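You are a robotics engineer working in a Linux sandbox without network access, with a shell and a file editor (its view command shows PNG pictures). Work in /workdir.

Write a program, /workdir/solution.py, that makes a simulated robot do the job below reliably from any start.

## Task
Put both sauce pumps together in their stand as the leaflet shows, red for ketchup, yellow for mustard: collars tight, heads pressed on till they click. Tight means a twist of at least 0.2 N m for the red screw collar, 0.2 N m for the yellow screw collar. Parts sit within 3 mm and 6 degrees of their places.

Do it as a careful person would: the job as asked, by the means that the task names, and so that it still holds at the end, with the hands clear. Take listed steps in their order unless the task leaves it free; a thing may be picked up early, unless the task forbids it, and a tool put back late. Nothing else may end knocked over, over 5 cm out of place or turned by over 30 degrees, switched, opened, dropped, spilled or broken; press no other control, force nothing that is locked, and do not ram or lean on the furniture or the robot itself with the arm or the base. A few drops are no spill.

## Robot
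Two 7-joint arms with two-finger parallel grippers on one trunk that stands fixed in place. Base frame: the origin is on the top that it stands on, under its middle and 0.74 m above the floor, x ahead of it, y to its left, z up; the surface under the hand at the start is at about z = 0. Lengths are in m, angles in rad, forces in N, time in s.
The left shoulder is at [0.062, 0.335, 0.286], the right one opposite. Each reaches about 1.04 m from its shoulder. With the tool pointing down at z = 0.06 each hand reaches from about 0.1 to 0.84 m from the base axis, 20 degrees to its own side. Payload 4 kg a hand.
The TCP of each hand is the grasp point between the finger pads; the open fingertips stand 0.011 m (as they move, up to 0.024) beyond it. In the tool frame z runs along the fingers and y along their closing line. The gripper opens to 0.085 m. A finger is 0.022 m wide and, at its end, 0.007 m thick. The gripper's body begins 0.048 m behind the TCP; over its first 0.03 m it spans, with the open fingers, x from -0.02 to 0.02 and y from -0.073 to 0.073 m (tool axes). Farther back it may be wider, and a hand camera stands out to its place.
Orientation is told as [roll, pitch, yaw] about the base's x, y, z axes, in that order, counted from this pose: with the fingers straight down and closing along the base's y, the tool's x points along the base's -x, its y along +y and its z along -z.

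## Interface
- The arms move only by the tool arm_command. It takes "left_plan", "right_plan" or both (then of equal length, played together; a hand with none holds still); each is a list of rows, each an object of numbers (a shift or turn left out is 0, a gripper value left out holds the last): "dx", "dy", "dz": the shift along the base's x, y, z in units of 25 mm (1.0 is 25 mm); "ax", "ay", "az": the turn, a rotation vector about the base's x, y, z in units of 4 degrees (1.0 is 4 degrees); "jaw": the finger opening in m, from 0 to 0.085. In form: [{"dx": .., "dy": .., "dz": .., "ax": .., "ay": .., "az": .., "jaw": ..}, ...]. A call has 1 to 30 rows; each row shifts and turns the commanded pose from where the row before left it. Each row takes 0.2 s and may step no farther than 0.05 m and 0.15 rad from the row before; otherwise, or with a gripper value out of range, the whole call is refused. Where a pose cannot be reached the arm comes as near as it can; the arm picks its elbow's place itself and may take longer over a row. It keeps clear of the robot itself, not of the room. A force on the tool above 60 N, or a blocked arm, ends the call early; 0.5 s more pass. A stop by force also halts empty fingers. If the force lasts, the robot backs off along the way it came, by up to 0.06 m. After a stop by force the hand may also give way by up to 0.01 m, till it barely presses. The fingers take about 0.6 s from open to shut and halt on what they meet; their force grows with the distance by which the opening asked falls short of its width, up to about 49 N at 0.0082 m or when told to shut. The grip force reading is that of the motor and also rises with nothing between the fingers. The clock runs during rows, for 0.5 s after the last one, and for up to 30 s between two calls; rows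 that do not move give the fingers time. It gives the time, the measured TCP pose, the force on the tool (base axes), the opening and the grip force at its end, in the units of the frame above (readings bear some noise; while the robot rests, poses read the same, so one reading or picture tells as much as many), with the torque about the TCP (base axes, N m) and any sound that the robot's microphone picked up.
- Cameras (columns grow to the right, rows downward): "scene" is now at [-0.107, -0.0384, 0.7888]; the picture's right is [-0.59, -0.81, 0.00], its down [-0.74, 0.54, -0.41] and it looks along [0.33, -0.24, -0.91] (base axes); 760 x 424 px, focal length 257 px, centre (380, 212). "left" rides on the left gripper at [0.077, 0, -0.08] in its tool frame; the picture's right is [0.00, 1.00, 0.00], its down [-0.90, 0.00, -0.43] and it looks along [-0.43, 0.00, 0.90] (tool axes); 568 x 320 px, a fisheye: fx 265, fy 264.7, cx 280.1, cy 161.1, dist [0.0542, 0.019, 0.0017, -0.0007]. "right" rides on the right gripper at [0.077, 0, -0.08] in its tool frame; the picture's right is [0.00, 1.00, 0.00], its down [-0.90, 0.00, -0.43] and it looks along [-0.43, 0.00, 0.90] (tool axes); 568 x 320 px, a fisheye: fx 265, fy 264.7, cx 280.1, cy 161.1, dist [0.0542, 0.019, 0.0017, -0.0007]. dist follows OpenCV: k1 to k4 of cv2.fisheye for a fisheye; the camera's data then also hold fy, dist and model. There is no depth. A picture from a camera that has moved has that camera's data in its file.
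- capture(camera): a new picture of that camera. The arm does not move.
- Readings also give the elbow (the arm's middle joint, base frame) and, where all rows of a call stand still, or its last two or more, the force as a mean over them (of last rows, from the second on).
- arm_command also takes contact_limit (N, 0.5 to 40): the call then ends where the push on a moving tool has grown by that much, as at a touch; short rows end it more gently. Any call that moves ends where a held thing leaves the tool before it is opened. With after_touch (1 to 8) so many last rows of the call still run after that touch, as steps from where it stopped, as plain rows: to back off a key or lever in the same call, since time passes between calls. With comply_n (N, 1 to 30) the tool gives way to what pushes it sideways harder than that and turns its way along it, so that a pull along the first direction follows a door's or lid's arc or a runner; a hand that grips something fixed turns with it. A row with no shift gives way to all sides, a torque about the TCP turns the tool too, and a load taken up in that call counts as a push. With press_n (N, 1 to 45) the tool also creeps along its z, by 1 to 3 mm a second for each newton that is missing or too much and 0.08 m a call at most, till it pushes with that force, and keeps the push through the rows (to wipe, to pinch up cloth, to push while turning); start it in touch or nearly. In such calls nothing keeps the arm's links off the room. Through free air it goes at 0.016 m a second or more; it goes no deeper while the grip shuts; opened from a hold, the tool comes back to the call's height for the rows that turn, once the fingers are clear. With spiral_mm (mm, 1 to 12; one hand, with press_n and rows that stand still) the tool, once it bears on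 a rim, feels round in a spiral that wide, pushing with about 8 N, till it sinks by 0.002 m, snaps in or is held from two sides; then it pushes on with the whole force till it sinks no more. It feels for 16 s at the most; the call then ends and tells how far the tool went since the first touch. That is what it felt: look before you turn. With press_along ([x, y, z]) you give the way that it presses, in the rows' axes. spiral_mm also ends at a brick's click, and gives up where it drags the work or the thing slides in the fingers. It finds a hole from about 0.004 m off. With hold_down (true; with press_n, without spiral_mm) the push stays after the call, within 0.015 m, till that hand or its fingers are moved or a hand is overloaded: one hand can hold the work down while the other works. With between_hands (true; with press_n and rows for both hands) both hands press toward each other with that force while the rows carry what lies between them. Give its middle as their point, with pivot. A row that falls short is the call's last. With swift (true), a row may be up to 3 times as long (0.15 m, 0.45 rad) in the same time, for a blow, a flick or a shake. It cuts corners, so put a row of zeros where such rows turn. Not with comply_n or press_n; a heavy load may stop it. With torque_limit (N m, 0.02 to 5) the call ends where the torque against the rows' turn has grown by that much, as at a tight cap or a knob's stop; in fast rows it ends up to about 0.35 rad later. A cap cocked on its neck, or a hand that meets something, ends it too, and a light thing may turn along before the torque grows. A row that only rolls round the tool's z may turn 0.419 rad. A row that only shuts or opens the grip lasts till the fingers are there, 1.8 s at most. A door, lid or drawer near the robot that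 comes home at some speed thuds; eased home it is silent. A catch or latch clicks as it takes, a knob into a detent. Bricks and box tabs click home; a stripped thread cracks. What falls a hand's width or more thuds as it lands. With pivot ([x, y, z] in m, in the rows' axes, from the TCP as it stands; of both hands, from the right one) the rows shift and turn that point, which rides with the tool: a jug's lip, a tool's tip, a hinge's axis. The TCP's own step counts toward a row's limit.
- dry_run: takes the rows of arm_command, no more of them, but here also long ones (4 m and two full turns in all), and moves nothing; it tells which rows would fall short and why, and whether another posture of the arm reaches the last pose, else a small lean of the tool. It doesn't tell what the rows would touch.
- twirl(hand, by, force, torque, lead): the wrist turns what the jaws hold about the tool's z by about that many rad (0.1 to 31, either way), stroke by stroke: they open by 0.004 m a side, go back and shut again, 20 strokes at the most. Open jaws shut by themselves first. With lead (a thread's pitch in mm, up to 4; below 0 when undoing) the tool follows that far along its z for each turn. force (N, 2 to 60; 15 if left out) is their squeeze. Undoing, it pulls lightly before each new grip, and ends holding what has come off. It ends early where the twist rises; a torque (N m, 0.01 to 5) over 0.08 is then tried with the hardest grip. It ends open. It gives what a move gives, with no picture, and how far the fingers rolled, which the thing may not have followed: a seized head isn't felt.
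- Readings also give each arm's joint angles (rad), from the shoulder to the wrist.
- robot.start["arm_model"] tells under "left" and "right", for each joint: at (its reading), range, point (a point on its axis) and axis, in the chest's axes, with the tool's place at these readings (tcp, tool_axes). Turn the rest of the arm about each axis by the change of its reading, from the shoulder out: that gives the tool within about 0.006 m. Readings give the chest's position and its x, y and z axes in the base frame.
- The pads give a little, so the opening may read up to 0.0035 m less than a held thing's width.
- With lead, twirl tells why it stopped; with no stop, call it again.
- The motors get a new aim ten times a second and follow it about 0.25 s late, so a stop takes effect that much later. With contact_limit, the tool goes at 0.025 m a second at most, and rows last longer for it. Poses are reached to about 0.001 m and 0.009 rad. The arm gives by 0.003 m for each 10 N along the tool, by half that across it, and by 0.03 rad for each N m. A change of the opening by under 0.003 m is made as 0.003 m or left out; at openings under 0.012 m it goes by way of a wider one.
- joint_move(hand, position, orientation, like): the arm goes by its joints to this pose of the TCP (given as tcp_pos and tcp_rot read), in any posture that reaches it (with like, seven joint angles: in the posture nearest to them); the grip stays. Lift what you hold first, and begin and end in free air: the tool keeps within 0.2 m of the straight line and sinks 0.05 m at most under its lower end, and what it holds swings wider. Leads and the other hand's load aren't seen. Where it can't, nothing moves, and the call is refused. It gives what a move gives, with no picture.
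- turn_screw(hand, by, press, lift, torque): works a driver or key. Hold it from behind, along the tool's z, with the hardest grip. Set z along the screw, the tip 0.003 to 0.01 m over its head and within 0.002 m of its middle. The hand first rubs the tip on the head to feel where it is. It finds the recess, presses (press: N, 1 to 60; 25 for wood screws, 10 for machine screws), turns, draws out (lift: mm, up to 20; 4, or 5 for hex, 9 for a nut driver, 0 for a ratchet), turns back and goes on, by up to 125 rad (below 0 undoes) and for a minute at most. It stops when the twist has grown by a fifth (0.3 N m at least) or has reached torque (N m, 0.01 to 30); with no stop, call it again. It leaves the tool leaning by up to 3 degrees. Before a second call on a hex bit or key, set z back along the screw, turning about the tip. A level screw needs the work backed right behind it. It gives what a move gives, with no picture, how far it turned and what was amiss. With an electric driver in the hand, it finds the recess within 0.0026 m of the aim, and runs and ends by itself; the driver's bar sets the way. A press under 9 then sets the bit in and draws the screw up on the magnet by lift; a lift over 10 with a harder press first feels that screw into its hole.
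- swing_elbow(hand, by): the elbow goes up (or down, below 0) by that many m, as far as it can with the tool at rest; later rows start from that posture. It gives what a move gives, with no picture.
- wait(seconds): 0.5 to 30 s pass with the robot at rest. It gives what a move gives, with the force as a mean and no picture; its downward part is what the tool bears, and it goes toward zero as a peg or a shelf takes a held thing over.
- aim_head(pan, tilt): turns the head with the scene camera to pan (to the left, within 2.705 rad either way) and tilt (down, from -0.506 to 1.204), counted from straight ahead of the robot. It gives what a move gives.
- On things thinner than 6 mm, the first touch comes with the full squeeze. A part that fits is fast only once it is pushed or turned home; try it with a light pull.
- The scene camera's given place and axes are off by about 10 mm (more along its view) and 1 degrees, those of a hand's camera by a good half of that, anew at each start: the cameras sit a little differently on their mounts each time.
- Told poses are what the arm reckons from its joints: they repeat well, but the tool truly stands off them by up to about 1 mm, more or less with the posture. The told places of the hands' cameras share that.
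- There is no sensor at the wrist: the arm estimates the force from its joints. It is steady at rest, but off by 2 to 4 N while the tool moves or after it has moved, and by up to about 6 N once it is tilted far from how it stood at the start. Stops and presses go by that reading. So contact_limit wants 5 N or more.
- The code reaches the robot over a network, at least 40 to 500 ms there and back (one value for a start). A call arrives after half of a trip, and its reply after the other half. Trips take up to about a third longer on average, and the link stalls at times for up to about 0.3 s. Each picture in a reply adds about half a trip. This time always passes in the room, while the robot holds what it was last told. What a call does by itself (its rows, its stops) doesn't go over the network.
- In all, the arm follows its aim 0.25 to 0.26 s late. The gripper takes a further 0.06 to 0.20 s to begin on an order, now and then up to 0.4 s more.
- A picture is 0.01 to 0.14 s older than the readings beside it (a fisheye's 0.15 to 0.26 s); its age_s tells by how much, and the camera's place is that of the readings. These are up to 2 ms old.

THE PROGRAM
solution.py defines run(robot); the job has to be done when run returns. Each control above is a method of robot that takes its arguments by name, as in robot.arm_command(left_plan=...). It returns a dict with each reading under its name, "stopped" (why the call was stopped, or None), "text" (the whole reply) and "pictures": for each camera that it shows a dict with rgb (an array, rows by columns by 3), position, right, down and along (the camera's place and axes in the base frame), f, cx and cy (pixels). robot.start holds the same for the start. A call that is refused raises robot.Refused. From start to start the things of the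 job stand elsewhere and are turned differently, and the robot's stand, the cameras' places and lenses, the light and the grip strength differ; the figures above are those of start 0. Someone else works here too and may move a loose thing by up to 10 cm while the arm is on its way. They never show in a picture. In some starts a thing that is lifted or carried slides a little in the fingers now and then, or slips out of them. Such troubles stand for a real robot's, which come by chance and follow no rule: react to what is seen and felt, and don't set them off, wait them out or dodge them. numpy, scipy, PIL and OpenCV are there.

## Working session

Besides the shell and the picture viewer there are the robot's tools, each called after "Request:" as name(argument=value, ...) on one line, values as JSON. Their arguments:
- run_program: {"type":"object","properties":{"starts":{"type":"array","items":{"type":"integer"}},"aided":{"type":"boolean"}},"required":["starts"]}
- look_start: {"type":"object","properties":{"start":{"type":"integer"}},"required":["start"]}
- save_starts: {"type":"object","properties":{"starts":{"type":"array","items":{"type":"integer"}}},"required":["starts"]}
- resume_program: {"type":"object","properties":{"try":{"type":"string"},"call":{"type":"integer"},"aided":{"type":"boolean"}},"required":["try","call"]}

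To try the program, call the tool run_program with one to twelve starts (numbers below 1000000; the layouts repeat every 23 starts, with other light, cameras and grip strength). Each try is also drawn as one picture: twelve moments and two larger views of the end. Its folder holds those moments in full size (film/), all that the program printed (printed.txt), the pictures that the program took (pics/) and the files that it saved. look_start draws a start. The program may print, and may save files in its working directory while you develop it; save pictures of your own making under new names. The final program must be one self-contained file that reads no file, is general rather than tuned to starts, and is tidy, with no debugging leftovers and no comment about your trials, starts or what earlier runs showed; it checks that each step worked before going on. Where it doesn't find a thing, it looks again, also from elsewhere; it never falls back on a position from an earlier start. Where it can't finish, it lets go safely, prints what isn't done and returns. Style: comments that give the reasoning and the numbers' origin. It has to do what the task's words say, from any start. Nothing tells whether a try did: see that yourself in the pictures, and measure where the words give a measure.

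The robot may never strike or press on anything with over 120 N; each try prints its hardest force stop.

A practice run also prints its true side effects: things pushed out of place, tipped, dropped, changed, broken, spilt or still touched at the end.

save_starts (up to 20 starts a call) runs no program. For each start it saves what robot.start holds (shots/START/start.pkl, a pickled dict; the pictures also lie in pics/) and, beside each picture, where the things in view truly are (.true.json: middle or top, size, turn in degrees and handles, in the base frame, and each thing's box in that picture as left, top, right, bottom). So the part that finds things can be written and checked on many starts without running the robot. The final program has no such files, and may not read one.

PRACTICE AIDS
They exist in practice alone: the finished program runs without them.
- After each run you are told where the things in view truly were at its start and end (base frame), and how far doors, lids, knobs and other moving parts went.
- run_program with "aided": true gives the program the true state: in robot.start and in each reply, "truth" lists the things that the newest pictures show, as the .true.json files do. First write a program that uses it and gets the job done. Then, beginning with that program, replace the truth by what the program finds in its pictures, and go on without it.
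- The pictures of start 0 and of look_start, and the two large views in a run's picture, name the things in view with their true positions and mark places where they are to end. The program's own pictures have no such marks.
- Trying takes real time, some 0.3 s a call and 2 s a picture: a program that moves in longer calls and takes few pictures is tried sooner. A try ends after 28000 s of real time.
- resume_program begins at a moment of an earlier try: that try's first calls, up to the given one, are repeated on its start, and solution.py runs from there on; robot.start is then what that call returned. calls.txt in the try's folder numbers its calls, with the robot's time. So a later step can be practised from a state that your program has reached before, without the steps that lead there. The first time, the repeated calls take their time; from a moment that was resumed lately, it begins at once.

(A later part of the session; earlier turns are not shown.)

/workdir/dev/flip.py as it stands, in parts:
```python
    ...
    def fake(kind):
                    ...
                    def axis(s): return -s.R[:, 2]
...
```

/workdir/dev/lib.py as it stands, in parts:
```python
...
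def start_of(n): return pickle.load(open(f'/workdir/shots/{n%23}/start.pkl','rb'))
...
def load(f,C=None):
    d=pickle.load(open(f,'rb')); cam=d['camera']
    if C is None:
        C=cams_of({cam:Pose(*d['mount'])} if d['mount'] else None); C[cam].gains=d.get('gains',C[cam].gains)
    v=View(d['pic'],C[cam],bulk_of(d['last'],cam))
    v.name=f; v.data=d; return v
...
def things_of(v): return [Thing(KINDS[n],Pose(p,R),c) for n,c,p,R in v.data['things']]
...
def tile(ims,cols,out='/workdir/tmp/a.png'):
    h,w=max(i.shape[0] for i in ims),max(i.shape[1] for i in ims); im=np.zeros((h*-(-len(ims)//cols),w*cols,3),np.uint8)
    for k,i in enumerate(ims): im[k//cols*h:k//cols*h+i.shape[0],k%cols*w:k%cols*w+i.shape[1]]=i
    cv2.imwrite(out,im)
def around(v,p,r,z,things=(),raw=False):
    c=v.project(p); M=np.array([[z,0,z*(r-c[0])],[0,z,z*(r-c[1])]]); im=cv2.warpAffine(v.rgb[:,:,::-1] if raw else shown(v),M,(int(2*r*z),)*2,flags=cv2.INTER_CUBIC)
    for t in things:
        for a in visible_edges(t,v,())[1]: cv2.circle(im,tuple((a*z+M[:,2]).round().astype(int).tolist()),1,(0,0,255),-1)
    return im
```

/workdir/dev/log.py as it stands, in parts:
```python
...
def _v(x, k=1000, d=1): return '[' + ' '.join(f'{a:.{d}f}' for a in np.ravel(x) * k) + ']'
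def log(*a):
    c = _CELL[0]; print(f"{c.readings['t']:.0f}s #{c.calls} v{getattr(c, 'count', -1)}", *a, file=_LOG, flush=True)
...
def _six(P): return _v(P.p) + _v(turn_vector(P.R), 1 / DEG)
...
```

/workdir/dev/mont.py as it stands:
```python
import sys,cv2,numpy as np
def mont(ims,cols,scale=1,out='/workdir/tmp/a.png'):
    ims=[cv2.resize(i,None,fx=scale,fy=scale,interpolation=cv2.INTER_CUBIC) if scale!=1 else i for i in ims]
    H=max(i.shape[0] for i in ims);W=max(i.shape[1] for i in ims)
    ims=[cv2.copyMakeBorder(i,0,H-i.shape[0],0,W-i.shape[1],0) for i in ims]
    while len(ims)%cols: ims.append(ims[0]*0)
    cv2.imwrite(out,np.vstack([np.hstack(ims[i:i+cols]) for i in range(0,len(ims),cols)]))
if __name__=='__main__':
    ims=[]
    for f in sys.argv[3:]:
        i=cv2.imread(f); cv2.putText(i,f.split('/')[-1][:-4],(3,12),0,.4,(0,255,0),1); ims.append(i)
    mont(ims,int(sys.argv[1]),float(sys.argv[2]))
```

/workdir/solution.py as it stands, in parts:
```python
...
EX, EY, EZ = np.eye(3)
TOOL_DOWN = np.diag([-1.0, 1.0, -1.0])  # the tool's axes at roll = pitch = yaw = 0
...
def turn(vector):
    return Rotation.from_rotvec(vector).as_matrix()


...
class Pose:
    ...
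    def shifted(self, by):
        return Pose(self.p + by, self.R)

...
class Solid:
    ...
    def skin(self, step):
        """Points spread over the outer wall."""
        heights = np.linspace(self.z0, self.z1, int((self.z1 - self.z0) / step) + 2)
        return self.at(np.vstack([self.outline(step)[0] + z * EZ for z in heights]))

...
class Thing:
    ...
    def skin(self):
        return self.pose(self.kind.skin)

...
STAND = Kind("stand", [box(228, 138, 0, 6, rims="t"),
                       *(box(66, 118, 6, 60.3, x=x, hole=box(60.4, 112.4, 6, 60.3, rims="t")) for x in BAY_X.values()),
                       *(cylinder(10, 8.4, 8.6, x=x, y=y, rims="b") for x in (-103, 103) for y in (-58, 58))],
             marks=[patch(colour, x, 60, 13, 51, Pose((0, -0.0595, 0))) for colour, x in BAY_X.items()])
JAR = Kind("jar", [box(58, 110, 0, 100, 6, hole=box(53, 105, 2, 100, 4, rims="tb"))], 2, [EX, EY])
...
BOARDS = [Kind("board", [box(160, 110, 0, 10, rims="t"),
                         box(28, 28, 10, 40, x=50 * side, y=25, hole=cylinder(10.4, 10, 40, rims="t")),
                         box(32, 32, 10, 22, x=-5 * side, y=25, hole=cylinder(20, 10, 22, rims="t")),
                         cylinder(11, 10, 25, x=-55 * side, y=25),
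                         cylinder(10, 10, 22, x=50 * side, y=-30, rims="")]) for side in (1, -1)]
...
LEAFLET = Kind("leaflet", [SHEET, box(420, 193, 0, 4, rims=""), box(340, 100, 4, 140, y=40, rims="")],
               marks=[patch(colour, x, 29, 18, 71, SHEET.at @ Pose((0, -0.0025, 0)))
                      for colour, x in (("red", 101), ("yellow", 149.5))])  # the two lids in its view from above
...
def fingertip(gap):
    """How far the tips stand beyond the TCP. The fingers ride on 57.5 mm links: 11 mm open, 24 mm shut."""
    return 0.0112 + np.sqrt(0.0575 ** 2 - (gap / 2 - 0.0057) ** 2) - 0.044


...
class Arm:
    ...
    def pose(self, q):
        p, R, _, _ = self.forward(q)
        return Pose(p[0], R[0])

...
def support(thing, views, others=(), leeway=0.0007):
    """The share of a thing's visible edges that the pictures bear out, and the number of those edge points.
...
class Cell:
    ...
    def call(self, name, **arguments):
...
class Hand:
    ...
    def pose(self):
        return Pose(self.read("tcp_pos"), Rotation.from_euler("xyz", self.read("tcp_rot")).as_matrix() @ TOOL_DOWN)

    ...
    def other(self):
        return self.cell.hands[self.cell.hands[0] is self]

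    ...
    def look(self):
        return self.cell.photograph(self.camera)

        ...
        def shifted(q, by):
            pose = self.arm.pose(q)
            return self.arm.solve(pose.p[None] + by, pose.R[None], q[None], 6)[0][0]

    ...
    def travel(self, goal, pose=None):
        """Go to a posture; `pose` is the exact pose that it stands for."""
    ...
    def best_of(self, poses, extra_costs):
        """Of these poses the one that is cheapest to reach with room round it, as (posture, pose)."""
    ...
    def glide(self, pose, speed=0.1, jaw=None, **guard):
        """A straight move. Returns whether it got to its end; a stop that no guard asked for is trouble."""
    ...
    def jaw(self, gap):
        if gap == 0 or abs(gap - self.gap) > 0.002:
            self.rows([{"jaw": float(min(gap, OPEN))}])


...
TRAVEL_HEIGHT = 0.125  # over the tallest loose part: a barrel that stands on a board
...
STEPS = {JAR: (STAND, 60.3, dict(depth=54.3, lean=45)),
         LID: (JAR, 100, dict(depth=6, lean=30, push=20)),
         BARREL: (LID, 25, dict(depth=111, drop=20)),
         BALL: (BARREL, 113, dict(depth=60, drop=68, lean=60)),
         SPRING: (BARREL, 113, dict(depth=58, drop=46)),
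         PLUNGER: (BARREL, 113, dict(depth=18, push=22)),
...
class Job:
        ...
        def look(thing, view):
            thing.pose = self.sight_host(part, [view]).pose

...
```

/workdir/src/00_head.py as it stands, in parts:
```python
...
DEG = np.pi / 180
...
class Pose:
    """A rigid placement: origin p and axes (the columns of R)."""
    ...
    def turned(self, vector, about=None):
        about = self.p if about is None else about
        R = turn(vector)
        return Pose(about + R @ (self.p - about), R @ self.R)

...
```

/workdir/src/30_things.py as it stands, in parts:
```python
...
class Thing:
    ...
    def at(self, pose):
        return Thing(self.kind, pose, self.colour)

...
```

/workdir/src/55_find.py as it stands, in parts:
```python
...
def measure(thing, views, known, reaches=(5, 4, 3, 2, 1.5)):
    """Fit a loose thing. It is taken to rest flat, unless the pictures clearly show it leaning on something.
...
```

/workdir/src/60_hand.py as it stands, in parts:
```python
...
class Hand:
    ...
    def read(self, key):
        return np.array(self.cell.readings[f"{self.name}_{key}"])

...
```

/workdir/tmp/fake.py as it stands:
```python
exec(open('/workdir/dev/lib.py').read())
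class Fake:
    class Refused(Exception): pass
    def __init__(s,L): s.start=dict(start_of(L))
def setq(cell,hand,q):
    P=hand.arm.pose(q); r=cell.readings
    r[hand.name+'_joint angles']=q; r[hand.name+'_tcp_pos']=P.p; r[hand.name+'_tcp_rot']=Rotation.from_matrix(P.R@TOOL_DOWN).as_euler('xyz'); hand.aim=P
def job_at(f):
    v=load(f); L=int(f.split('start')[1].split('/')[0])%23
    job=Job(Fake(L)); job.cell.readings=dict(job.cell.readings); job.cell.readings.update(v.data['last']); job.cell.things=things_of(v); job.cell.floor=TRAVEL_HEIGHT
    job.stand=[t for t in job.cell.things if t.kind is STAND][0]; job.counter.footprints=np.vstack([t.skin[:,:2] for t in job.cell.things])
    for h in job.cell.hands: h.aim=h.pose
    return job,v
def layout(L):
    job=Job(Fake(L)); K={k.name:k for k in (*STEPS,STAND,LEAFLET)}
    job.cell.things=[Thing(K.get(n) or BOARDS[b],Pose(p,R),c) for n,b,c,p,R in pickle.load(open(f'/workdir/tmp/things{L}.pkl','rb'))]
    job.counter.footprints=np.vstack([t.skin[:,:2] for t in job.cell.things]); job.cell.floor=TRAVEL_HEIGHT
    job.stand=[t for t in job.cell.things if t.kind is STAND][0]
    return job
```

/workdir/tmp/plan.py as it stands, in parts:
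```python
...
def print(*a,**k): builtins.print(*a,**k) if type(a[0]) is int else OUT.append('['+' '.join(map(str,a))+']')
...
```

View /workdir/tmp/a.png

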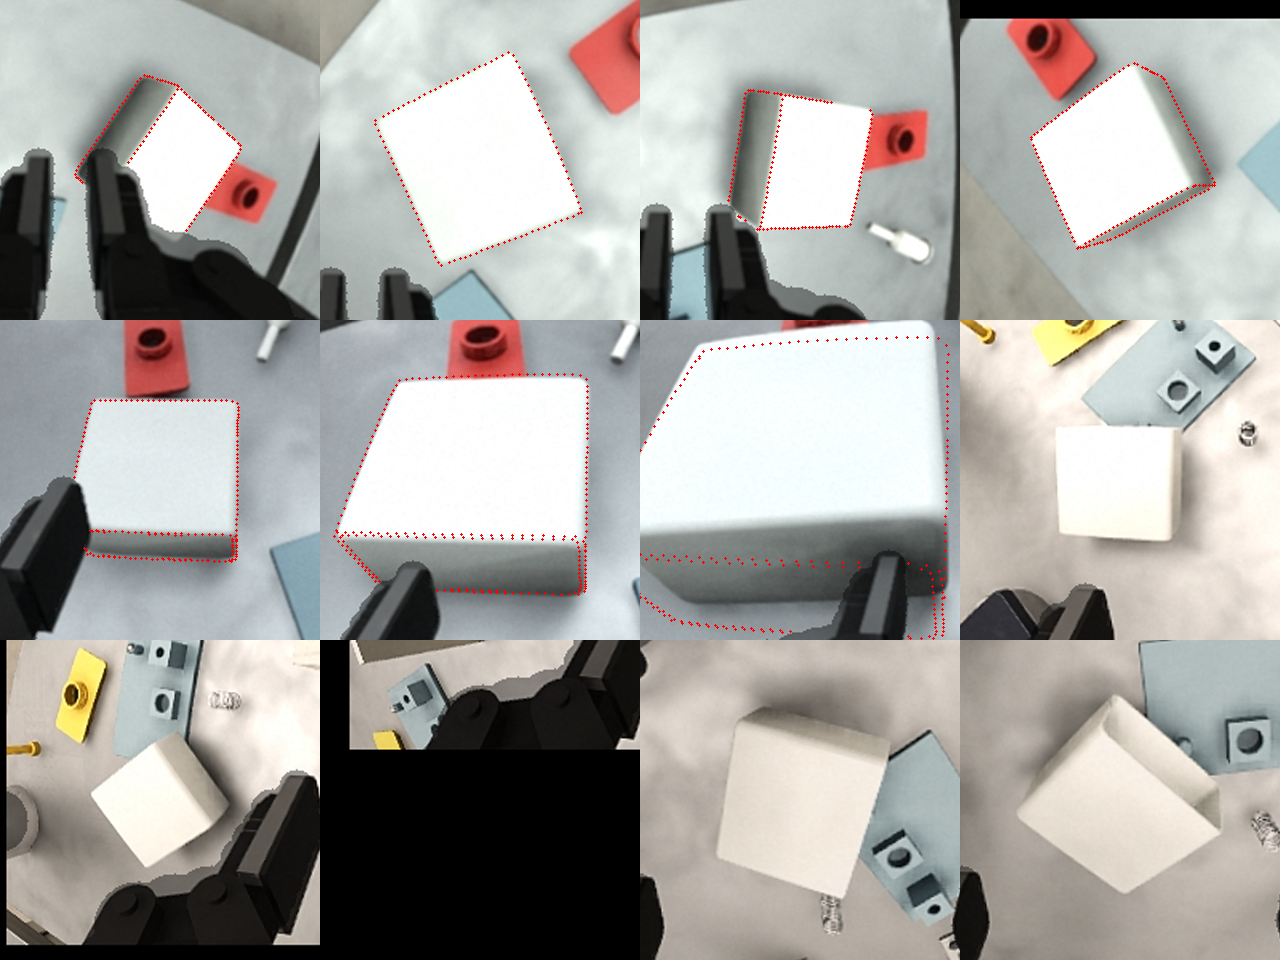

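```bash
cd /workdir && grep -h -B3 "slipped" runs/01[789]_*/log.txt runs/023_*/log.txt | grep -E "STOP|slipped|leave|taken" | cut -c1-170; python - <<'E'
exec(open('/workdir/tmp/fake.py').read())
for L in range(23):
    T=pickle.load(open(f'/workdir/tmp/things{L}.pkl','rb'))
    print(L,[(np.round(p[:2],2).tolist(),round(Pose(p,R).yaw/DEG),[round(float(np.hypot(p[0]-.062,p[1]-s)),2) for s in (.335,-.335)]) for n,b,c,p,R in T if n=='jar'])
E
```

```text
1114s #666 v138  leave red plunger at plunger [640 -80 0] lean 24 drop 0
1117s #667 v138     joint_move {'hand': 'right'} STOP stopped (right hand): the held thing left the tool HEARD None [-0.4 -2.7 0.5]
1117s #667 v138 TROUBLE the red plunger slipped out of the fingers
433s #219 v49     arm_command {} STOP d): the held thing left the tool HEARD None [-0.1 0.8 0.7]
433s #219 v49 TROUBLE the jar slipped out of the fingers
549s #287 v64     arm_command {} STOP d): the held thing left the tool HEARD None [0.8 1.6 -2.3]
549s #287 v64 TROUBLE the red lid slipped out of the fingers
839s #387 v73     arm_command {} STOP d): the held thing left the tool HEARD None [-0.5 0.2 -1.0]
839s #387 v73 TROUBLE the red lid slipped out of the fingers
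353s #195 v42     arm_command {} STOP d): the held thing left the tool HEARD thud [0.3 2.3 2.1]
353s #195 v42 TROUBLE the red lid slipped out of the fingers
1280s #651 v138  taken, gap [18.5]
1280s #651 v138  leave spring at barrel [498 151 69] lean 30 drop 36
1284s #652 v138     joint_move {'hand': 'left'} STOP d): the held thing left the tool HEARD thud, thud [-0.7 -2.0 -1.1]
1284s #652 v138 TROUBLE the spring slipped out of the fingers
216s #97 v26     arm_command {} STOP d): the held thing left the tool HEARD None [-0.2 -0.8 -0.6]
216s #97 v26 TROUBLE the jar slipped out of the fingers
680s #390 v71     arm_command {} STOP d): the held thing left the tool HEARD None [2.1 2.8 2.5]
680s #390 v71 TROUBLE the red lid slipped out of the fingers
1185s #730 v137     arm_command {} STOP d): the held thing left the tool HEARD None [-1.9 -0.1 -1.7]
1185s #730 v137 TROUBLE the spring slipped out of the fingers
452s #222 v52     arm_command {} STOP stopped in row 7 (right hand): the held thing left the tool HEARD thud [0.9 -0.8 -0.3]
452s #222 v52 TROUBLE the red lid slipped out of the fingers
574s #294 v67     arm_command {} STOP stopped in row 5 (right hand): the held thing left the tool HEARD None [0.6 -0.1 -0.9]
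574s #294 v67 TROUBLE the yellow lid slipped out of the fingers
442s #261 v61  taken, gap [35.7]
442s #261 v61  leave yellow lid at jar [459 -33 100] lean 0 drop 0
444s #262 v61     joint_move {'hand': 'right'} STOP stopped (right hand): the held thing left the tool HEARD thud [2.8 0.7 -0.2]
444s #262 v61 TROUBLE the yellow lid slipped out of the fingers
381s #225 v53  taken, gap [34.4]
381s #225 v53  leave red lid at jar [449 -2 100] lean 0 drop 0
384s #226 v53     joint_move {'hand': 'right'} STOP stopped (right hand): the held thing left the tool HEARD thud [-1.0 4.5 0.0]
384s #226 v53 TROUBLE the red lid slipped out of the fingers
237s #126 v32     arm_command {} STOP stopped in row 6 (left hand): the held thing left the tool HEARD None [0.3 -2.3 0.5]
237s #126 v32 TROUBLE the jar slipped out of the fingers
296s #138 v32     arm_command {} STOP stopped in row 7 (left hand): the held thing left the tool HEARD thud [-0.1 -0.6 -0.4]
296s #138 v32 TROUBLE the jar slipped out of the fingers
296s #171 v42     arm_command {} STOP stopped in row 7 (right hand): the held thing left the tool HEARD thud [-0.9 -0.1 1.2]
296s #171 v42 TROUBLE the jar slipped out of the fingers
0 [([0.07, -0.16], 160, [0.5, 0.17]), ([0.96, -0.11], 15, [1.0, 0.92])]
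1 [([0.84, -0.24], 135, [0.97, 0.79]), ([0.12, 0.14], 12, [0.2, 0.48])]
2 [([0.11, 0.17], 46, [0.18, 0.5]), ([0.76, -0.4], 90, [1.01, 0.7])]
3 [([0.29, -0.39], 8, [0.76, 0.24]), ([0.47, 0.53], 174, [0.46, 0.96])]
4 [([0.89, -0.4], 154, [1.11, 0.83]), ([0.07, 0.13], 113, [0.21, 0.46])]
5 [([0.16, 0.14], 103, [0.22, 0.48]), ([0.82, -0.33], 13, [1.0, 0.75])]
6 [([0.11, 0.14], 127, [0.2, 0.48]), ([0.75, -0.44], 23, [1.04, 0.7])]
7 [([0.21, -0.1], 166, [0.46, 0.27]), ([0.74, -0.48], 136, [1.06, 0.69])]
8 [([1.0, 0.11], 56, [0.96, 1.03]), ([0.06, 0.19], 163, [0.15, 0.52])]
9 [([0.16, 0.25], 165, [0.13, 0.59]), ([0.7, -0.41], 121, [0.98, 0.64])]
10 [([0.78, -0.17], 146, [0.88, 0.74]), ([0.14, -0.07], 77, [0.41, 0.27])]
11 [([0.11, 0.16], 148, [0.19, 0.49]), ([0.76, -0.38], 94, [1.0, 0.7])]
12 [([0.32, 0.36], 176, [0.26, 0.74]), ([0.21, -0.36], 28, [0.71, 0.15])]
13 [([0.03, -0.11], 107, [0.45, 0.23]), ([0.88, -0.05], 16, [0.91, 0.87])]
14 [([0.36, 0.24], 156, [0.31, 0.65]), ([0.67, -0.25], 145, [0.84, 0.61])]
15 [([0.11, 0.18], 169, [0.17, 0.51]), ([0.75, -0.41], 2, [1.02, 0.69])]
16 [([0.08, 0.16], 39, [0.18, 0.49]), ([0.7, -0.43], 65, [1.0, 0.64])]
17 [([0.4, 0.18], 58, [0.37, 0.62]), ([0.75, -0.5], 157, [1.08, 0.7])]
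18 [([0.81, -0.37], 180, [1.03, 0.75]), ([0.36, 0.3], 66, [0.31, 0.7])]
19 [([0.43, 0.19], 20, [0.39, 0.64]), ([0.72, -0.49], 56, [1.06, 0.68])]
20 [([0.12, 0.06], 6, [0.28, 0.4]), ([1.02, 0.04], 108, [1.0, 1.03])]
21 [([0.45, 0.14], 56, [0.44, 0.62]), ([0.83, -0.38], 174, [1.05, 0.77])]
22 [([0.07, 0.2], 38, [0.13, 0.54]), ([0.84, -0.35], 121, [1.04, 0.78])]
```

```bash
cd /workdir && cat dev/build.sh dev/flip.py dev/inject.py dev/rec.py; cat dev/log.py; sed -n 165,190p runs/023_start171/calls.txt | cut -c1-200; head -c 300 dev/st3.py
```

```text
#!/bin/bash
# build.sh [final]  -> solution.py with (or without) the dev recorder and log
cd /workdir; if [ "$1" = final ]; then cat src/*.py > solution.py; else cat src/*.py dev/rec.py dev/log.py $2 > solution.py; fi; python3 -m py_compile solution.py && wc -l solution.py


# dev only: turn parts over by a hand-over or a drop, then have the program right them
def _upend(job, part, rest):
    global grips
    all_grips = grips
    take = Planner(job.cell, part, job.loose).transfer(job.places_aside(part))[0]
    if take.blockers: raise Trouble('blocked')
    job.take(take)
    hand = take.hand
    if rest is None:
        hand.glide(hand.aim.shifted(-0.08 * EZ)); hand.glide(hand.aim.turned(hand.aim.R[:, 1] * -0.5)); job.let_go(hand); hand.glide(hand.aim.shifted(0.1 * EZ))
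        return
    def fake(kind):
        out = []
        for g in all_grips(kind):
            if g.tool.axis[2] > 0.9:
                class T(Pose):
                    @property
                    def axis(s): return -s.R[:, 2]
                out.append(Grip(T(g.tool.p, g.tool.R), g.width, g.cost))
        return out
    grips = fake
    try: job.hand_over(hand)
    finally: grips = all_grips
    places = [Place(Thing(part.kind, Pose.flat(*spot, yaw * DEG)), (0, 0, 0), 0, rest=rest) for spot in job.counter.free_spots(part, job.stand.pose.p, hand.other) for yaw in range(0, 360, 90)]
    job.leave(job.way_to_leave(hand.other, places))
    job.counter.lose(part)


def run(robot):
    job = Job(robot)
    job.stand = job.counter.survey()
    for kind, sauce, rest in ((HEAD, 'red', HEAD.rests[3]), (COLLAR, 'red', COLLAR.rests[2]), (HEAD, 'yellow', None), (PLUNGER, 'red', None), (LID, 'yellow', LID.rests[1]), (COLLAR, 'yellow', None)):
        log('=====', kind.name, sauce)
        try:
            job.withdraw()
            _upend(job, job.choose(kind, sauce), rest)
        except Trouble: pass
        for k in range(4):
            job.cell.setbacks, job.doubted = k, {}
            try:
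                job.withdraw()
                part = job.choose(kind, sauce)
                log('STATE', part, _v(part.middle), _true(part))
                if part.pose.tilt < 0.3: break
                job.move(part, job.places_aside(part), 1)
                job.counter.lose(part)
            except Trouble: pass
    job.withdraw()


# dev only: let some parts fall during the first lift, to practise the recovery
_take = Job.take
_INJ = {}
def _injecting_take(self, visit):
    if not _INJ:
        _INJ['rng'] = np.random.default_rng(int(abs(np.sum(self.cell.robot.start['pictures']['scene']['rgb'], dtype=np.int64))))
        _INJ['kinds'] = list(_INJ['rng'].choice([k.name for k in STEPS], 3, replace=False, p=np.array([.5, 1, 1, 1.5, .5, 1, 1.5, 2]) / 9))
        log('INJECT plan', _INJ['kinds'])
    hand = visit.hand
    if visit.part.kind.name in _INJ['kinds']:
        glide = hand.glide
        def faulty(pose, *a, **k):
            if hand.load and hand.load.kind.name in _INJ['kinds']:
                _INJ['kinds'].remove(hand.load.kind.name)
                h = _INJ['rng'].uniform(0.015, 0.08)
                glide(hand.aim.shifted(h * EZ), 0.05)
                log('INJECT drop', hand.load, round(h * 1000))
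                self.cell.call('arm_command', **{hand.name + '_plan': [{'jaw': min(hand.gap + 0.012, OPEN), 'dz': 0.3}, {'dz': 0.4}, {'dz': 0.4}, {'dz': 0.4}, {'dz': 0.4}]})
                hand.aim = hand.pose
                hand.width = 1.0
                hand.check_load()
            return glide(pose, *a, **k)
        hand.glide = faulty
        try: return _take(self, visit)
        finally: del hand.glide
    return _take(self, visit)
Job.take = _injecting_take


# dev only: record every picture with the readings
import pickle as _pk
_photo = Cell.photograph
def _rec(self, camera):
    cap = self.robot.capture
    box_ = {}
    class _R:
        def __getattr__(s, k): return getattr(robot0, k)
        def capture(s, **k):
            box_['r'] = cap(**k); return box_['r']
    robot0, self.robot = self.robot, _R()
    try: v = _photo(self, camera)
    finally: self.robot = robot0
    self.count = getattr(self, 'count', -1) + 1
    pic = dict(box_['r']['pictures'][camera.name]); pic['rgb'] = np.array(pic['rgb'], np.uint8)
    v.name = f'v{self.count:03d}'
    _pk.dump(dict(pic=pic, camera=camera.name, last={k: x for k, x in self.readings.items() if k not in ('pictures', 'text')}, truth=box_['r'].get('truth'),
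                  mount=(camera.mount.p, camera.mount.R), gains=camera.gains,
                  things=[(t.kind.name, t.colour, t.pose.p, t.pose.R) for t in self.things],
                  holds={h.name: (h.load.kind.name, h.load.colour, h.hold.p, h.hold.R) for h in self.hands if h.load}), open(v.name + '.pkl', 'wb'))
    return v
Cell.photograph = _rec


# dev only: a log of what the program believes, beside the truth when the run is aided
import time as _time
_LOG = open('log.txt', 'w'); _TRUTH = {}; _CELL = []
def _v(x, k=1000, d=1): return '[' + ' '.join(f'{a:.{d}f}' for a in np.ravel(x) * k) + ']'
def log(*a):
    c = _CELL[0]; print(f"{c.readings['t']:.0f}s #{c.calls} v{getattr(c, 'count', -1)}", *a, file=_LOG, flush=True)
_call = Cell.call
def _logged_call(self, name, **k):
    if not _CELL: _CELL.append(self); self.calls = 0
    self.calls += 1
    try: r = _call(self, name, **k)
    except Trouble:
        if name == 'joint_move': log('    refused', k['hand'], 'from', _v(self.readings[k['hand'] + '_joint angles'], 1, 3), 'to', _v(k['like'], 1, 3), 'other', _v(self.readings[HANDS[k['hand'] == HANDS[0]] + '_joint angles'], 1, 3))
        raise
    if r.get('truth'): _TRUTH['now'] = r['truth']
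    if r.get('stopped') or r.get('heard'): log('   ', name, {a: b for a, b in k.items() if 'plan' not in a and a not in ('position', 'orientation', 'like')}, 'STOP', (lambda s: s[-32:] if 'as was asked' in s or 'asked for' in s else s[:400])(str(r.get('stopped')).split(';')[0]), 'HEARD', r.get('heard'), *[_v(r[h + '_contact_force'], 1) for h in HANDS if h + '_plan' in k or k.get('hand') == h])
    return r
Cell.call = _logged_call
def _true(part, pose=None):
    pose = pose or part.pose
    mid = pose([0, -.0305 if part.kind is HEAD else 0, part.kind.height / 2])
    c = [t for t in _TRUTH.get('now', []) if t['name'].split()[-1] == part.kind.name and (part.colour not in SAUCES or part.colour in t['name'])]
    if not c: return ''
    t = min(c, key=lambda t: np.linalg.norm(t['centre'] - mid))
    return f"err{_v(mid - t['centre'])} tilt {pose.tilt / DEG:.1f}/{t['tilt']}" + (f" yaw {pose.yaw / DEG:.1f}/{t['yaw']}" if part.kind.symmetry else '')
def _wrap(cls, name, after=None, before=None):
    f = getattr(cls, name)
    def g(*a, **k):
        s = before(*a, **k) if before else None
        r = f(*a, **k)
        if after: after(r, s, *a, **k)
        return r
    setattr(cls, name, g)
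def _six(P): return _v(P.p) + _v(turn_vector(P.R), 1 / DEG)
def _lean(v): return f'{np.arccos(np.clip(-v.tool.axis[2], -1, 1)) / DEG:.0f}'
_wrap(Counter, 'survey', lambda r, s, self: log('survey', 'stand', _six(r.pose), 'mounts', *[_six(h.camera.mount) for h in self.cell.hands], 'lost', *self.lost))
_wrap(Counter, 'gather', lambda r, s, self, *a, **k: log('gather', len(s), 'wanted; lost', *self.lost, *([f'| {t} {_v(t.middle, d=0)} {t.pose.tilt / DEG:.0f}' for t in s if t not in self.lost] if len(s) < 8 else [])), lambda self, *a, **k: list(self.lost))
def _rev(r, s, self, t, views):
    sh, n = support(t, views, self.others(t)); log('  review', t, r, f'{sh:.2f}/{n:.0f}', 'moved', _v(t.middle - s), _true(t))
_wrap(Counter, 'review', _rev, lambda self, t, v: t.middle)
_wrap(Job, 'step', None, lambda self, k, s: log('=====', s, k.name, f'cpu {_time.process_time():.0f}'))
_wrap(Job, 'take', lambda r, s, self, v: log(' taken, gap', _v(v.hand.gap)), lambda self, v: log(' take', v.part, v.hand.name, _v(v.part.middle, d=0), 'lean', _lean(v), f'cost {v.cost:.0f} grip {v.grip.cost:.0f} open {v.opening * 1000:.0f}'))
_wrap(Job, 'leave', None, lambda self, v: log(' leave', v.hand.load, 'at', v.place.host, _v(v.place.pose.p, d=0), 'lean', _lean(v), f'drop {v.drop * 1000:.0f}'))
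def _load(r, s, self, h, view):
    t = h.load.at(h.pose @ h.hold); sh, n = support(t, [view], self.cell.things)
    log('  load', f'{sh:.2f}/{n:.0f}', 'moved', _v(h.hold(t.kind.middle) - s(t.kind.middle)), _v(turn_vector(h.hold.R @ s.R.T), 1 / DEG), _true(t))
_wrap(Job, 'review_load', _load, lambda self, h, v: h.hold)
def _host(r, s, self, host, views, *part):
    sh, n = support(r, views, [*part, *self.counter.others(host, *part)])
    log('  host', r, f'{sh:.2f}/{n:.0f}', 'moved', _v(r.pose.p - host.pose.p), f'{(r.pose.yaw - host.pose.yaw) / DEG:.1f}', _true(r))
_wrap(Job, 'sight_host', _host)
_wrap(Job, 'lower', lambda r, s, self, h, goal, *a, **k: log('  lower', r, 'from', s, 'to', _v(h.pose.p - goal.p), 'F', _v(h.read('contact_force'), 1)), lambda self, h, goal, *a, **k: _v(h.pose.p - goal.p) + _v(turn_vector(h.pose.R @ goal.R.T), 1 / DEG) + ' M' + _v(h.read('moment'), 1, 2))
_wrap(Job, 'tip_in', lambda r, s, self, h, goal, *a, **k: log('  tip_in', r, 'to', _v(h.pose.p - goal.p), _v(turn_vector(h.pose.R @ goal.R.T), 1 / DEG), 'F', _v(h.read('contact_force'), 1), 'M', _v(h.read('moment'), 1, 2)))
_wrap(Hand, 'push', lambda r, s, h, f, **k: log('   push', f, *k, s, 'moved', _v(h.pose.p - h._p0), 'F', _v(h.read('contact_force'), 1)), lambda h, f, **k: (setattr(h, '_p0', h.pose.p), 'F' + _v(h.read('contact_force'), 1) + ' M' + _v(h.read('moment'), 1, 2))[1])
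_wrap(Job, 'inspect', lambda r, s, self, h, part, place, *a: log('  inspect', part, r and _six(r), r and _true(part, place.pose @ r)))
_wrap(Job, 'press', lambda h, s, self, head: log('  pressed', self.cell.heard))
_wrap(Job, 'over_pump', None, lambda self, part: log(' over_pump', part))
_wrap(Job, 'check_bore', lambda r, s, self, h, part, b: log('  in bore', part))
_wrap(Job, 'set_down', None, lambda self, h: log(' set_down', h.load))
_init = Trouble.__init__
def _trouble(self, *a):
    _init(self, *a)
    if _CELL: log('TROUBLE', *a)
Trouble.__init__ = _trouble
_wrap(Job, 'hand_over', lambda r, s, self, g: log('  handed over', _v(g.other.gap)), lambda self, g: log(' hand_over', g.load, 'from', g.name))
165 289.4 s arm_command
166 290.6 s wait
167 290.6 s capture
168 291.4 s arm_command
169 292.9 s arm_command
170 294.2 s arm_command
171 296.4 s arm_command
172 297.3 s arm_command
173 300.4 s joint_move
174 301.6 s wait
175 301.6 s capture
176 304.6 s joint_move
177 305.7 s wait
178 305.8 s capture
179 308.7 s joint_move
180 309.8 s wait
181 309.9 s capture
182 317.9 s joint_move
183 319.0 s wait
184 319.1 s capture
185 328.3 s arm_command
186 331.3 s joint_move
187 332.5 s wait
188 332.5 s capture
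189 334.5 s arm_command
190 335.6 s wait
ST3={'arm_model': {'left': {'at': [2.23559, -0.51976, 1.36555, 1.62159, 0.50999, 1.6263, 2.27277], 'range': [[-3.05433, 3.05433], [-2.19911, 2.19911], [-3.05433, 3.05433], [0.03491, 2.53073], [-3.05433, 3.05433], [-2.04204, 2.04204], [-3.05433, 3.05433]], 'point': [[0.06, 0.33, -0.1283], [0.0642, 0.
```

```bash
cd /workdir && cat > dev/mkres.py <<'E'
# python dev/mkres.py RUN/vNNN.pkl BODY.py -> solution.py that resumes with that picture's knowledge (dev only)
import sys
exec(open('/workdir/dev/lib.py').read())
f=sys.argv[1]; v=load('/workdir/runs/'+f); run=f.split('/')[0]; n=int(f.split('/v')[1][:3])
mounts={}
for k in range(n+1):
    d=pickle.load(open(f'/workdir/runs/{run}/v{k:03d}.pkl','rb')); mounts[d['camera']]=([np.array(x).tolist() for x in d['mount']],np.array(d['gains']).tolist())
T=things_of(v)
for t in T:
    if t.kind is BOARDS[0]:
        vs=[load(f'/workdir/runs/{run}/v{k:03d}.pkl') for k in range(16,n+1,2)]
        if support(Thing(BOARDS[1],t.pose,'blue'),vs)[0]>support(t,vs)[0]: t.kind=BOARDS[1]
state=dict(arm_model=start_of(int(run.split('start')[1]))['arm_model'],mounts=mounts,things=[(t.kind.name,t.kind is BOARDS[1],t.colour,t.pose.p.tolist(),t.pose.R.tolist()) for t in T])
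src=''.join(open(f).read() for f in sorted(glob.glob('/workdir/src/*.py'))+['/workdir/dev/rec.py','/workdir/dev/log.py'])
src+=f'''

STATE={state!r}
def resumed(robot):
    robot.start.setdefault('arm_model',STATE['arm_model'])
    job=Job(robot); K={{k.name:k for k in (*STEPS,STAND,LEAFLET)}}
    job.cell.things=[Thing(K.get(n) or BOARDS[b],Pose(p,R),c) for n,b,c,p,R in STATE['things']]
    for h in job.cell.hands: h.camera.mount=Pose(*STATE['mounts'][h.name][0]); h.camera.gains=np.array(STATE['mounts'][h.name][1])
    job.counter.footprints=np.vstack([t.skin[:,:2] for t in job.cell.things]); job.cell.floor=TRAVEL_HEIGHT
    for t in job.cell.things:
        m=[x for x in job.counter.lost if str(x)==str(t)]
        if m: job.counter.lost.remove(m[0])
    job.stand=[t for t in job.cell.things if t.kind is STAND][0]
    job.cell.call('wait',seconds=0.5)
    return job
'''+open(sys.argv[2]).read()
open('/workdir/solution.py','w').write(src)
E
cp solution.py tmp/solution_023.py
cat > tmp/e1.py <<'E'
def run(robot):
    job=resumed(robot); cell=job.cell; hand=cell.hands[1]; hand.other.parked=True
    jar=[t for t in cell.things if t.kind is JAR and t.pose.lies][0]
    def tell(s):
        v=hand.look(); log(s,'tcp',_six(hand.pose@Pose(R=TOOL_DOWN)),'F',_v(hand.read('contact_force'),1),'M',_v(hand.read('moment'),1,2),[(t['centre'],t['yaw'],t['tilt']) for t in _TRUTH['now'] if 'sauce jar' in t['name'] and t['centre'][0]>.6])
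    gap=.07; hand.jaw(gap)
    tip=jar.middle+0.029*EZ
    R=turn(-30*DEG*EY)@TOOL_DOWN
    P=Pose(tip-fingertip(gap)*R[:,2]+0.0055*EZ+[0.0095,0,0],R)
    hand.travel(*hand.best_of([P.shifted(.13*EZ)],np.zeros(1)))
    tell('over')
    hand.glide(P.shifted(.01*EZ),.05); hand.glide(P.shifted(-.005*EZ),.01,contact_limit=7); tell('touch')
    def drag(shift,angle,force,n=10):
        pivot=tip-hand.pose.p
        r=cell.call('arm_command',right_plan=[dict(dx=shift[0]/n/.025,dy=shift[1]/n/.025,az=angle/4/n)]*n,press_n=force,press_along=[0,0,-1],pivot=[pivot[0],pivot[1],0])
        tip[:2]+=shift; hand.aim=hand.pose; log(r['text'][:300]); tell(f'drag {shift} {angle} {force}')
    drag((0,0),0,10,3)
    drag((-.02,0),0,10)
    drag((-.02,0),0,20)
    drag((0,0),-20,10)
    drag((0,0),20,20)
    drag((0,0),-20,4)
    drag((-.02,0),-20,10)
    hand.glide(hand.aim.shifted(.1*EZ)); tell('end')
E
python dev/mkres.py 023_start171/v047.pkl tmp/e1.py && python -m py_compile solution.py
```

```text
(no output)
```

Request:
resume_program(try="023_start171", call=184, aided=true)

```text
start 171: the program ran to its end; ended at 366 s after 34 calls; force stops 0; side effects: none; picture: runs/024_start171/film.png
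truly, at the start (base frame, m): sauce jar middle [0.779, -0.167, 0.05], turned 146.0 degrees; red jar lid middle [0.915, -0.384, 0.013], turned -144.0 degrees; pump barrel middle [0.8, -0.344, 0.057], turned -71.0 degrees; pump spring middle [0.521, -0.262, 0.02], turned -85.0 degrees; red plunger middle [0.573, -0.092, 0.039], turned 38.0 degrees; sauce jar middle [0.138, -0.071, 0.05], turned 77.0 degrees; yellow jar lid middle [0.191, 0.271, 0.013], turned 91.0 degrees; pump barrel middle [0.494, -0.075, 0.063], turned -91.0 degrees; valve ball middle [0.321, 0.077, 0.027], turned 133.0 degrees; pump spring middle [0.345, -0.111, 0.02], turned -68.0 degrees; yellow plunger middle [0.381, 0.267, 0.033], turned -74.0 degrees; red screw collar middle [0.665, -0.046, 0.012], turned -23.0 degrees; red pump head middle [0.565, 0.077, 0.015], turned -73.0 degrees; yellow screw collar middle [0.374, -0.029, 0.016], turned -122.0 degrees; yellow pump head middle [0.425, 0.153, 0.015], turned -133.0 degrees; leaflet middle [0.358, -0.32, 0.133], turned 137.0 degrees
truly, at the end (base frame, m): sauce jar middle [0.782, -0.264, 0.029], turned -97.0 degrees; red jar lid middle [0.915, -0.384, 0.013], turned -144.0 degrees; pump barrel middle [0.822, -0.47, 0.013], turned 176.0 degrees; pump spring middle [0.521, -0.262, 0.02], turned -85.0 degrees; red plunger middle [0.581, 0.02, 0.033], turned 34.0 degrees; sauce jar middle [0.138, -0.071, 0.05], turned 77.0 degrees; yellow jar lid middle [0.191, 0.271, 0.013], turned 91.0 degrees; pump barrel middle [0.585, -0.209, 0.067], turned -115.0 degrees; valve ball middle [0.321, 0.077, 0.027], turned 133.0 degrees; pump spring middle [0.345, -0.111, 0.02], turned -68.0 degrees; yellow plunger middle [0.381, 0.267, 0.033], turned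 -74.0 degrees; red screw collar middle [0.665, -0.046, 0.012], turned -23.0 degrees; red pump head middle [0.565, 0.077, 0.015], turned -73.0 degrees; yellow screw collar middle [0.374, -0.029, 0.016], turned -122.0 degrees; yellow pump head middle [0.425, 0.153, 0.015], turned -133.0 degrees; drying board middle [0.635, -0.234, 0.02], turned 127.0 degrees
```

```bash
cd /workdir && cut -c1-330 runs/024_start171/log.txt
```

```text
332s #6 v0 over tcp [829.3 -261.9 207.4][0.1 -30.2 -0.1] F [-0.4 -1.7 1.4] M [0.11 0.17 0.33] [([0.829, -0.261, 0.029], -66.0, 90)]
338s #10 v1 touch tcp [830.2 -262.0 76.9][-0.0 -30.3 -0.1] F [-1.9 -0.7 5.6] M [0.01 0.07 0.26] [([0.829, -0.261, 0.029], -40.0, 90)]
339s #11 v1 t: 339.3
left_tcp_pos: [0.3011, 0.6737, 0.4461]
left_tcp_rot: [0.0, 0.527, -2.182]
left_contact_force: [-1.2, -2.6, 0.8]
left_mean force: [-1.25, -2.64, 0.77]
left_moment: [0.45, -0.15, 0.01]
left_finger_gap: 0.0852
left_gripper_force: 0.1
left_joint angles: [0.37, -0.319, 0.939, 1.682, -2.67, -1.16
340s #13 v2 drag (0, 0) 0 10 tcp [830.5 -262.0 76.7][-0.0 -30.4 -0.1] F [-3.2 -0.7 9.8] M [-0.04 0.21 0.25] [([0.83, -0.261, 0.029], -33.0, 90)]
343s #14 v2 t: 343.1
left_tcp_pos: [0.3011, 0.6737, 0.4461]
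left_tcp_rot: [0.0, 0.527, -2.182]
left_contact_force: [-1.2, -2.7, 0.8]
left_moment: [0.46, -0.14, 0.01]
left_finger_gap: 0.0852
left_gripper_force: 0.0
left_joint angles: [0.37, -0.319, 0.939, 1.682, -2.67, -1.166, 2.71]
left_elbow: [-0.0561, 0.3839,
344s #16 v3 drag (-0.02, 0) 0 10 tcp [813.7 -261.9 76.8][-0.0 -30.9 -0.1] F [2.1 -1.6 11.3] M [0.11 0.24 0.23] [([0.813, -0.262, 0.029], -142.0, 90)]
347s #17 v3 t: 346.9
left_tcp_pos: [0.301, 0.6737, 0.4461]
left_tcp_rot: [0.0, 0.527, -2.182]
left_contact_force: [-1.2, -2.7, 0.8]
left_moment: [0.47, -0.15, 0.01]
left_finger_gap: 0.0852
left_gripper_force: 0.0
left_joint angles: [0.37, -0.319, 0.939, 1.682, -2.67, -1.166, 2.71]
left_elbow: [-0.0561, 0.3839, 
348s #19 v4 drag (-0.02, 0) 0 20 tcp [798.9 -261.6 76.1][0.0 -31.9 0.0] F [7.6 -0.8 18.6] M [0.03 0.18 0.27] [([0.8, -0.261, 0.029], -142.0, 90)]
351s #20 v4 t: 350.6
left_tcp_pos: [0.3011, 0.6737, 0.4461]
left_tcp_rot: [0.0, 0.527, -2.182]
left_contact_force: [-1.2, -2.7, 0.7]
left_moment: [0.47, -0.15, 0.02]
left_finger_gap: 0.0852
left_gripper_force: 0.0
left_joint angles: [0.37, -0.319, 0.939, 1.682, -2.67, -1.166, 2.71]
left_elbow: [-0.0561, 0.3839,
352s #22 v5 drag (0, 0) -20 10 tcp [791.7 -264.3 77.5][-5.1 -30.6 -18.9] F [0.1 -0.4 10.7] M [0.04 0.03 0.36] [([0.795, -0.263, 0.029], -113.0, 90)]
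354s #23 v5 t: 354.4
left_tcp_pos: [0.3011, 0.6737, 0.4461]
left_tcp_rot: [0.0, 0.527, -2.182]
left_contact_force: [-1.2, -2.7, 0.7]
left_moment: [0.47, -0.15, 0.01]
left_finger_gap: 0.0852
left_gripper_force: 0.1
left_joint angles: [0.372, -0.321, 0.939, 1.682, -2.67, -1.166, 2.71]
left_elbow: [-0.0561, 0.3839
356s #25 v6 drag (0, 0) 20 20 tcp [798.2 -263.2 76.3][0.3 -31.7 -0.6] F [4.9 0.2 19.6] M [0.16 0.02 -0.12] [([0.795, -0.262, 0.029], 173.0, 90)]
358s #26 v6     arm_command {'press_n': 4, 'press_along': [0, 0, -1], 'pivot': [np.float64(-0.00999565004369174), np.float64(0.0014465613384339604), 0]} STOP stopped in row 7 (right hand): the held thing left the tool HEARD None [-0.7 -0.9 0.2]
358s #26 v6 t: 357.5
left_tcp_pos: [0.3012, 0.6737, 0.446]
left_tcp_rot: [0.0, 0.527, -2.182]
left_contact_force: [-1.3, -2.5, 0.9]
left_moment: [0.4, -0.19, 0.02]
left_finger_gap: 0.0852
left_gripper_force: 0.0
left_joint angles: [0.372, -0.321, 0.939, 1.682, -2.67, -1.166, 2.71]
left_elbow: [-0.0561, 0.3839, 
359s #28 v7 drag (0, 0) -20 4 tcp [790.3 -265.5 77.4][-2.4 -30.4 -9.6] F [-0.7 -0.8 0.0] M [0.01 0.03 0.18] [([0.792, -0.263, 0.029], -75.0, 90)]
361s #29 v7 t: 361.3
left_tcp_pos: [0.3011, 0.6737, 0.4461]
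left_tcp_rot: [0.0, 0.527, -2.182]
left_contact_force: [-1.3, -2.5, 0.9]
left_moment: [0.4, -0.18, 0.01]
left_finger_gap: 0.0852
left_gripper_force: 0.0
left_joint angles: [0.372, -0.321, 0.939, 1.682, -2.67, -1.166, 2.709]
left_elbow: [-0.0561, 0.3839
362s #31 v8 drag (-0.02, 0) -20 10 tcp [772.6 -266.6 76.8][-7.8 -30.4 -29.2] F [3.5 -1.0 9.9] M [0.14 0.22 0.25] [([0.782, -0.264, 0.029], -177.0, 90)]
366s #34 v9 end tcp [768.5 -265.8 167.7][-8.0 -30.0 -29.1] F [-0.7 -1.6 0.3] M [0.07 0.13 0.33] [([0.782, -0.264, 0.029], -97.0, 90)]
```

```bash
cd /workdir && cat > tmp/j2.py <<'E'
exec(open('/workdir/tmp/fake.py').read())
ims=[]
for k in range(10):
    v=load(f'/workdir/runs/024_start171/v{k:03d}.pkl'); T=things_of(v)
    J=[t for t in T if t.kind is JAR and t.pose.lies][0]
    c=[t['centre'] for t in v.data['truth'] if 'sauce jar' in t['name'] and t['centre'][0]>.6][0]
    best=max((measure(J.at(J.pose.turned(a*DEG*EZ,J.middle).shifted(c-J.middle)),[v],[]) for a in range(-40,30,5)),key=lambda o:o[1])
    t=best[0]; print(k,t.middle,c,np.arctan2(t.pose.axis[1],t.pose.axis[0])/DEG,best[1:])
    ims.append(around(v,t.middle,150,1,[t]))
tile(ims,5)
E
python tmp/j2.py
```

```text
0 [ 0.829 -0.261  0.029] [0.829, -0.261, 0.029] -65.88139460167869 (np.float64(0.8445107679445107), 69.0)
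1 [ 0.83  -0.261  0.029] [0.829, -0.261, 0.029] -65.74218192408819 (np.float64(0.6724141952447626), 116.0)
2 [ 0.831 -0.261  0.029] [0.83, -0.261, 0.029] -65.73316609877119 (np.float64(0.6905871331801736), 115.0)
3 [ 0.814 -0.262  0.029] [0.813, -0.262, 0.029] -66.61995336385661 (np.float64(0.6955882370375123), 115.0)
4 [ 0.801 -0.261  0.029] [0.8, -0.261, 0.029] -67.59789301878699 (np.float64(0.7366797048337691), 114.0)
5 [ 0.795 -0.262  0.029] [0.795, -0.263, 0.029] -73.62070264126 (np.float64(0.626335821783104), 152.0)
6 [ 0.796 -0.262  0.029] [0.795, -0.262, 0.029] -72.81698589066669 (np.float64(0.6774709367832051), 114.0)
7 [ 0.793 -0.263  0.029] [0.792, -0.263, 0.029] -74.53272794798237 (np.float64(0.6703388437735232), 113.0)
8 [ 0.783 -0.264  0.029] [0.782, -0.264, 0.029] -84.43574046351308 (np.float64(0.6250526444401214), 155.0)
9 [ 0.782 -0.264  0.029] [0.782, -0.264, 0.029] -84.41990543763377 (np.float64(0.7884512926935117), 128.0)
```

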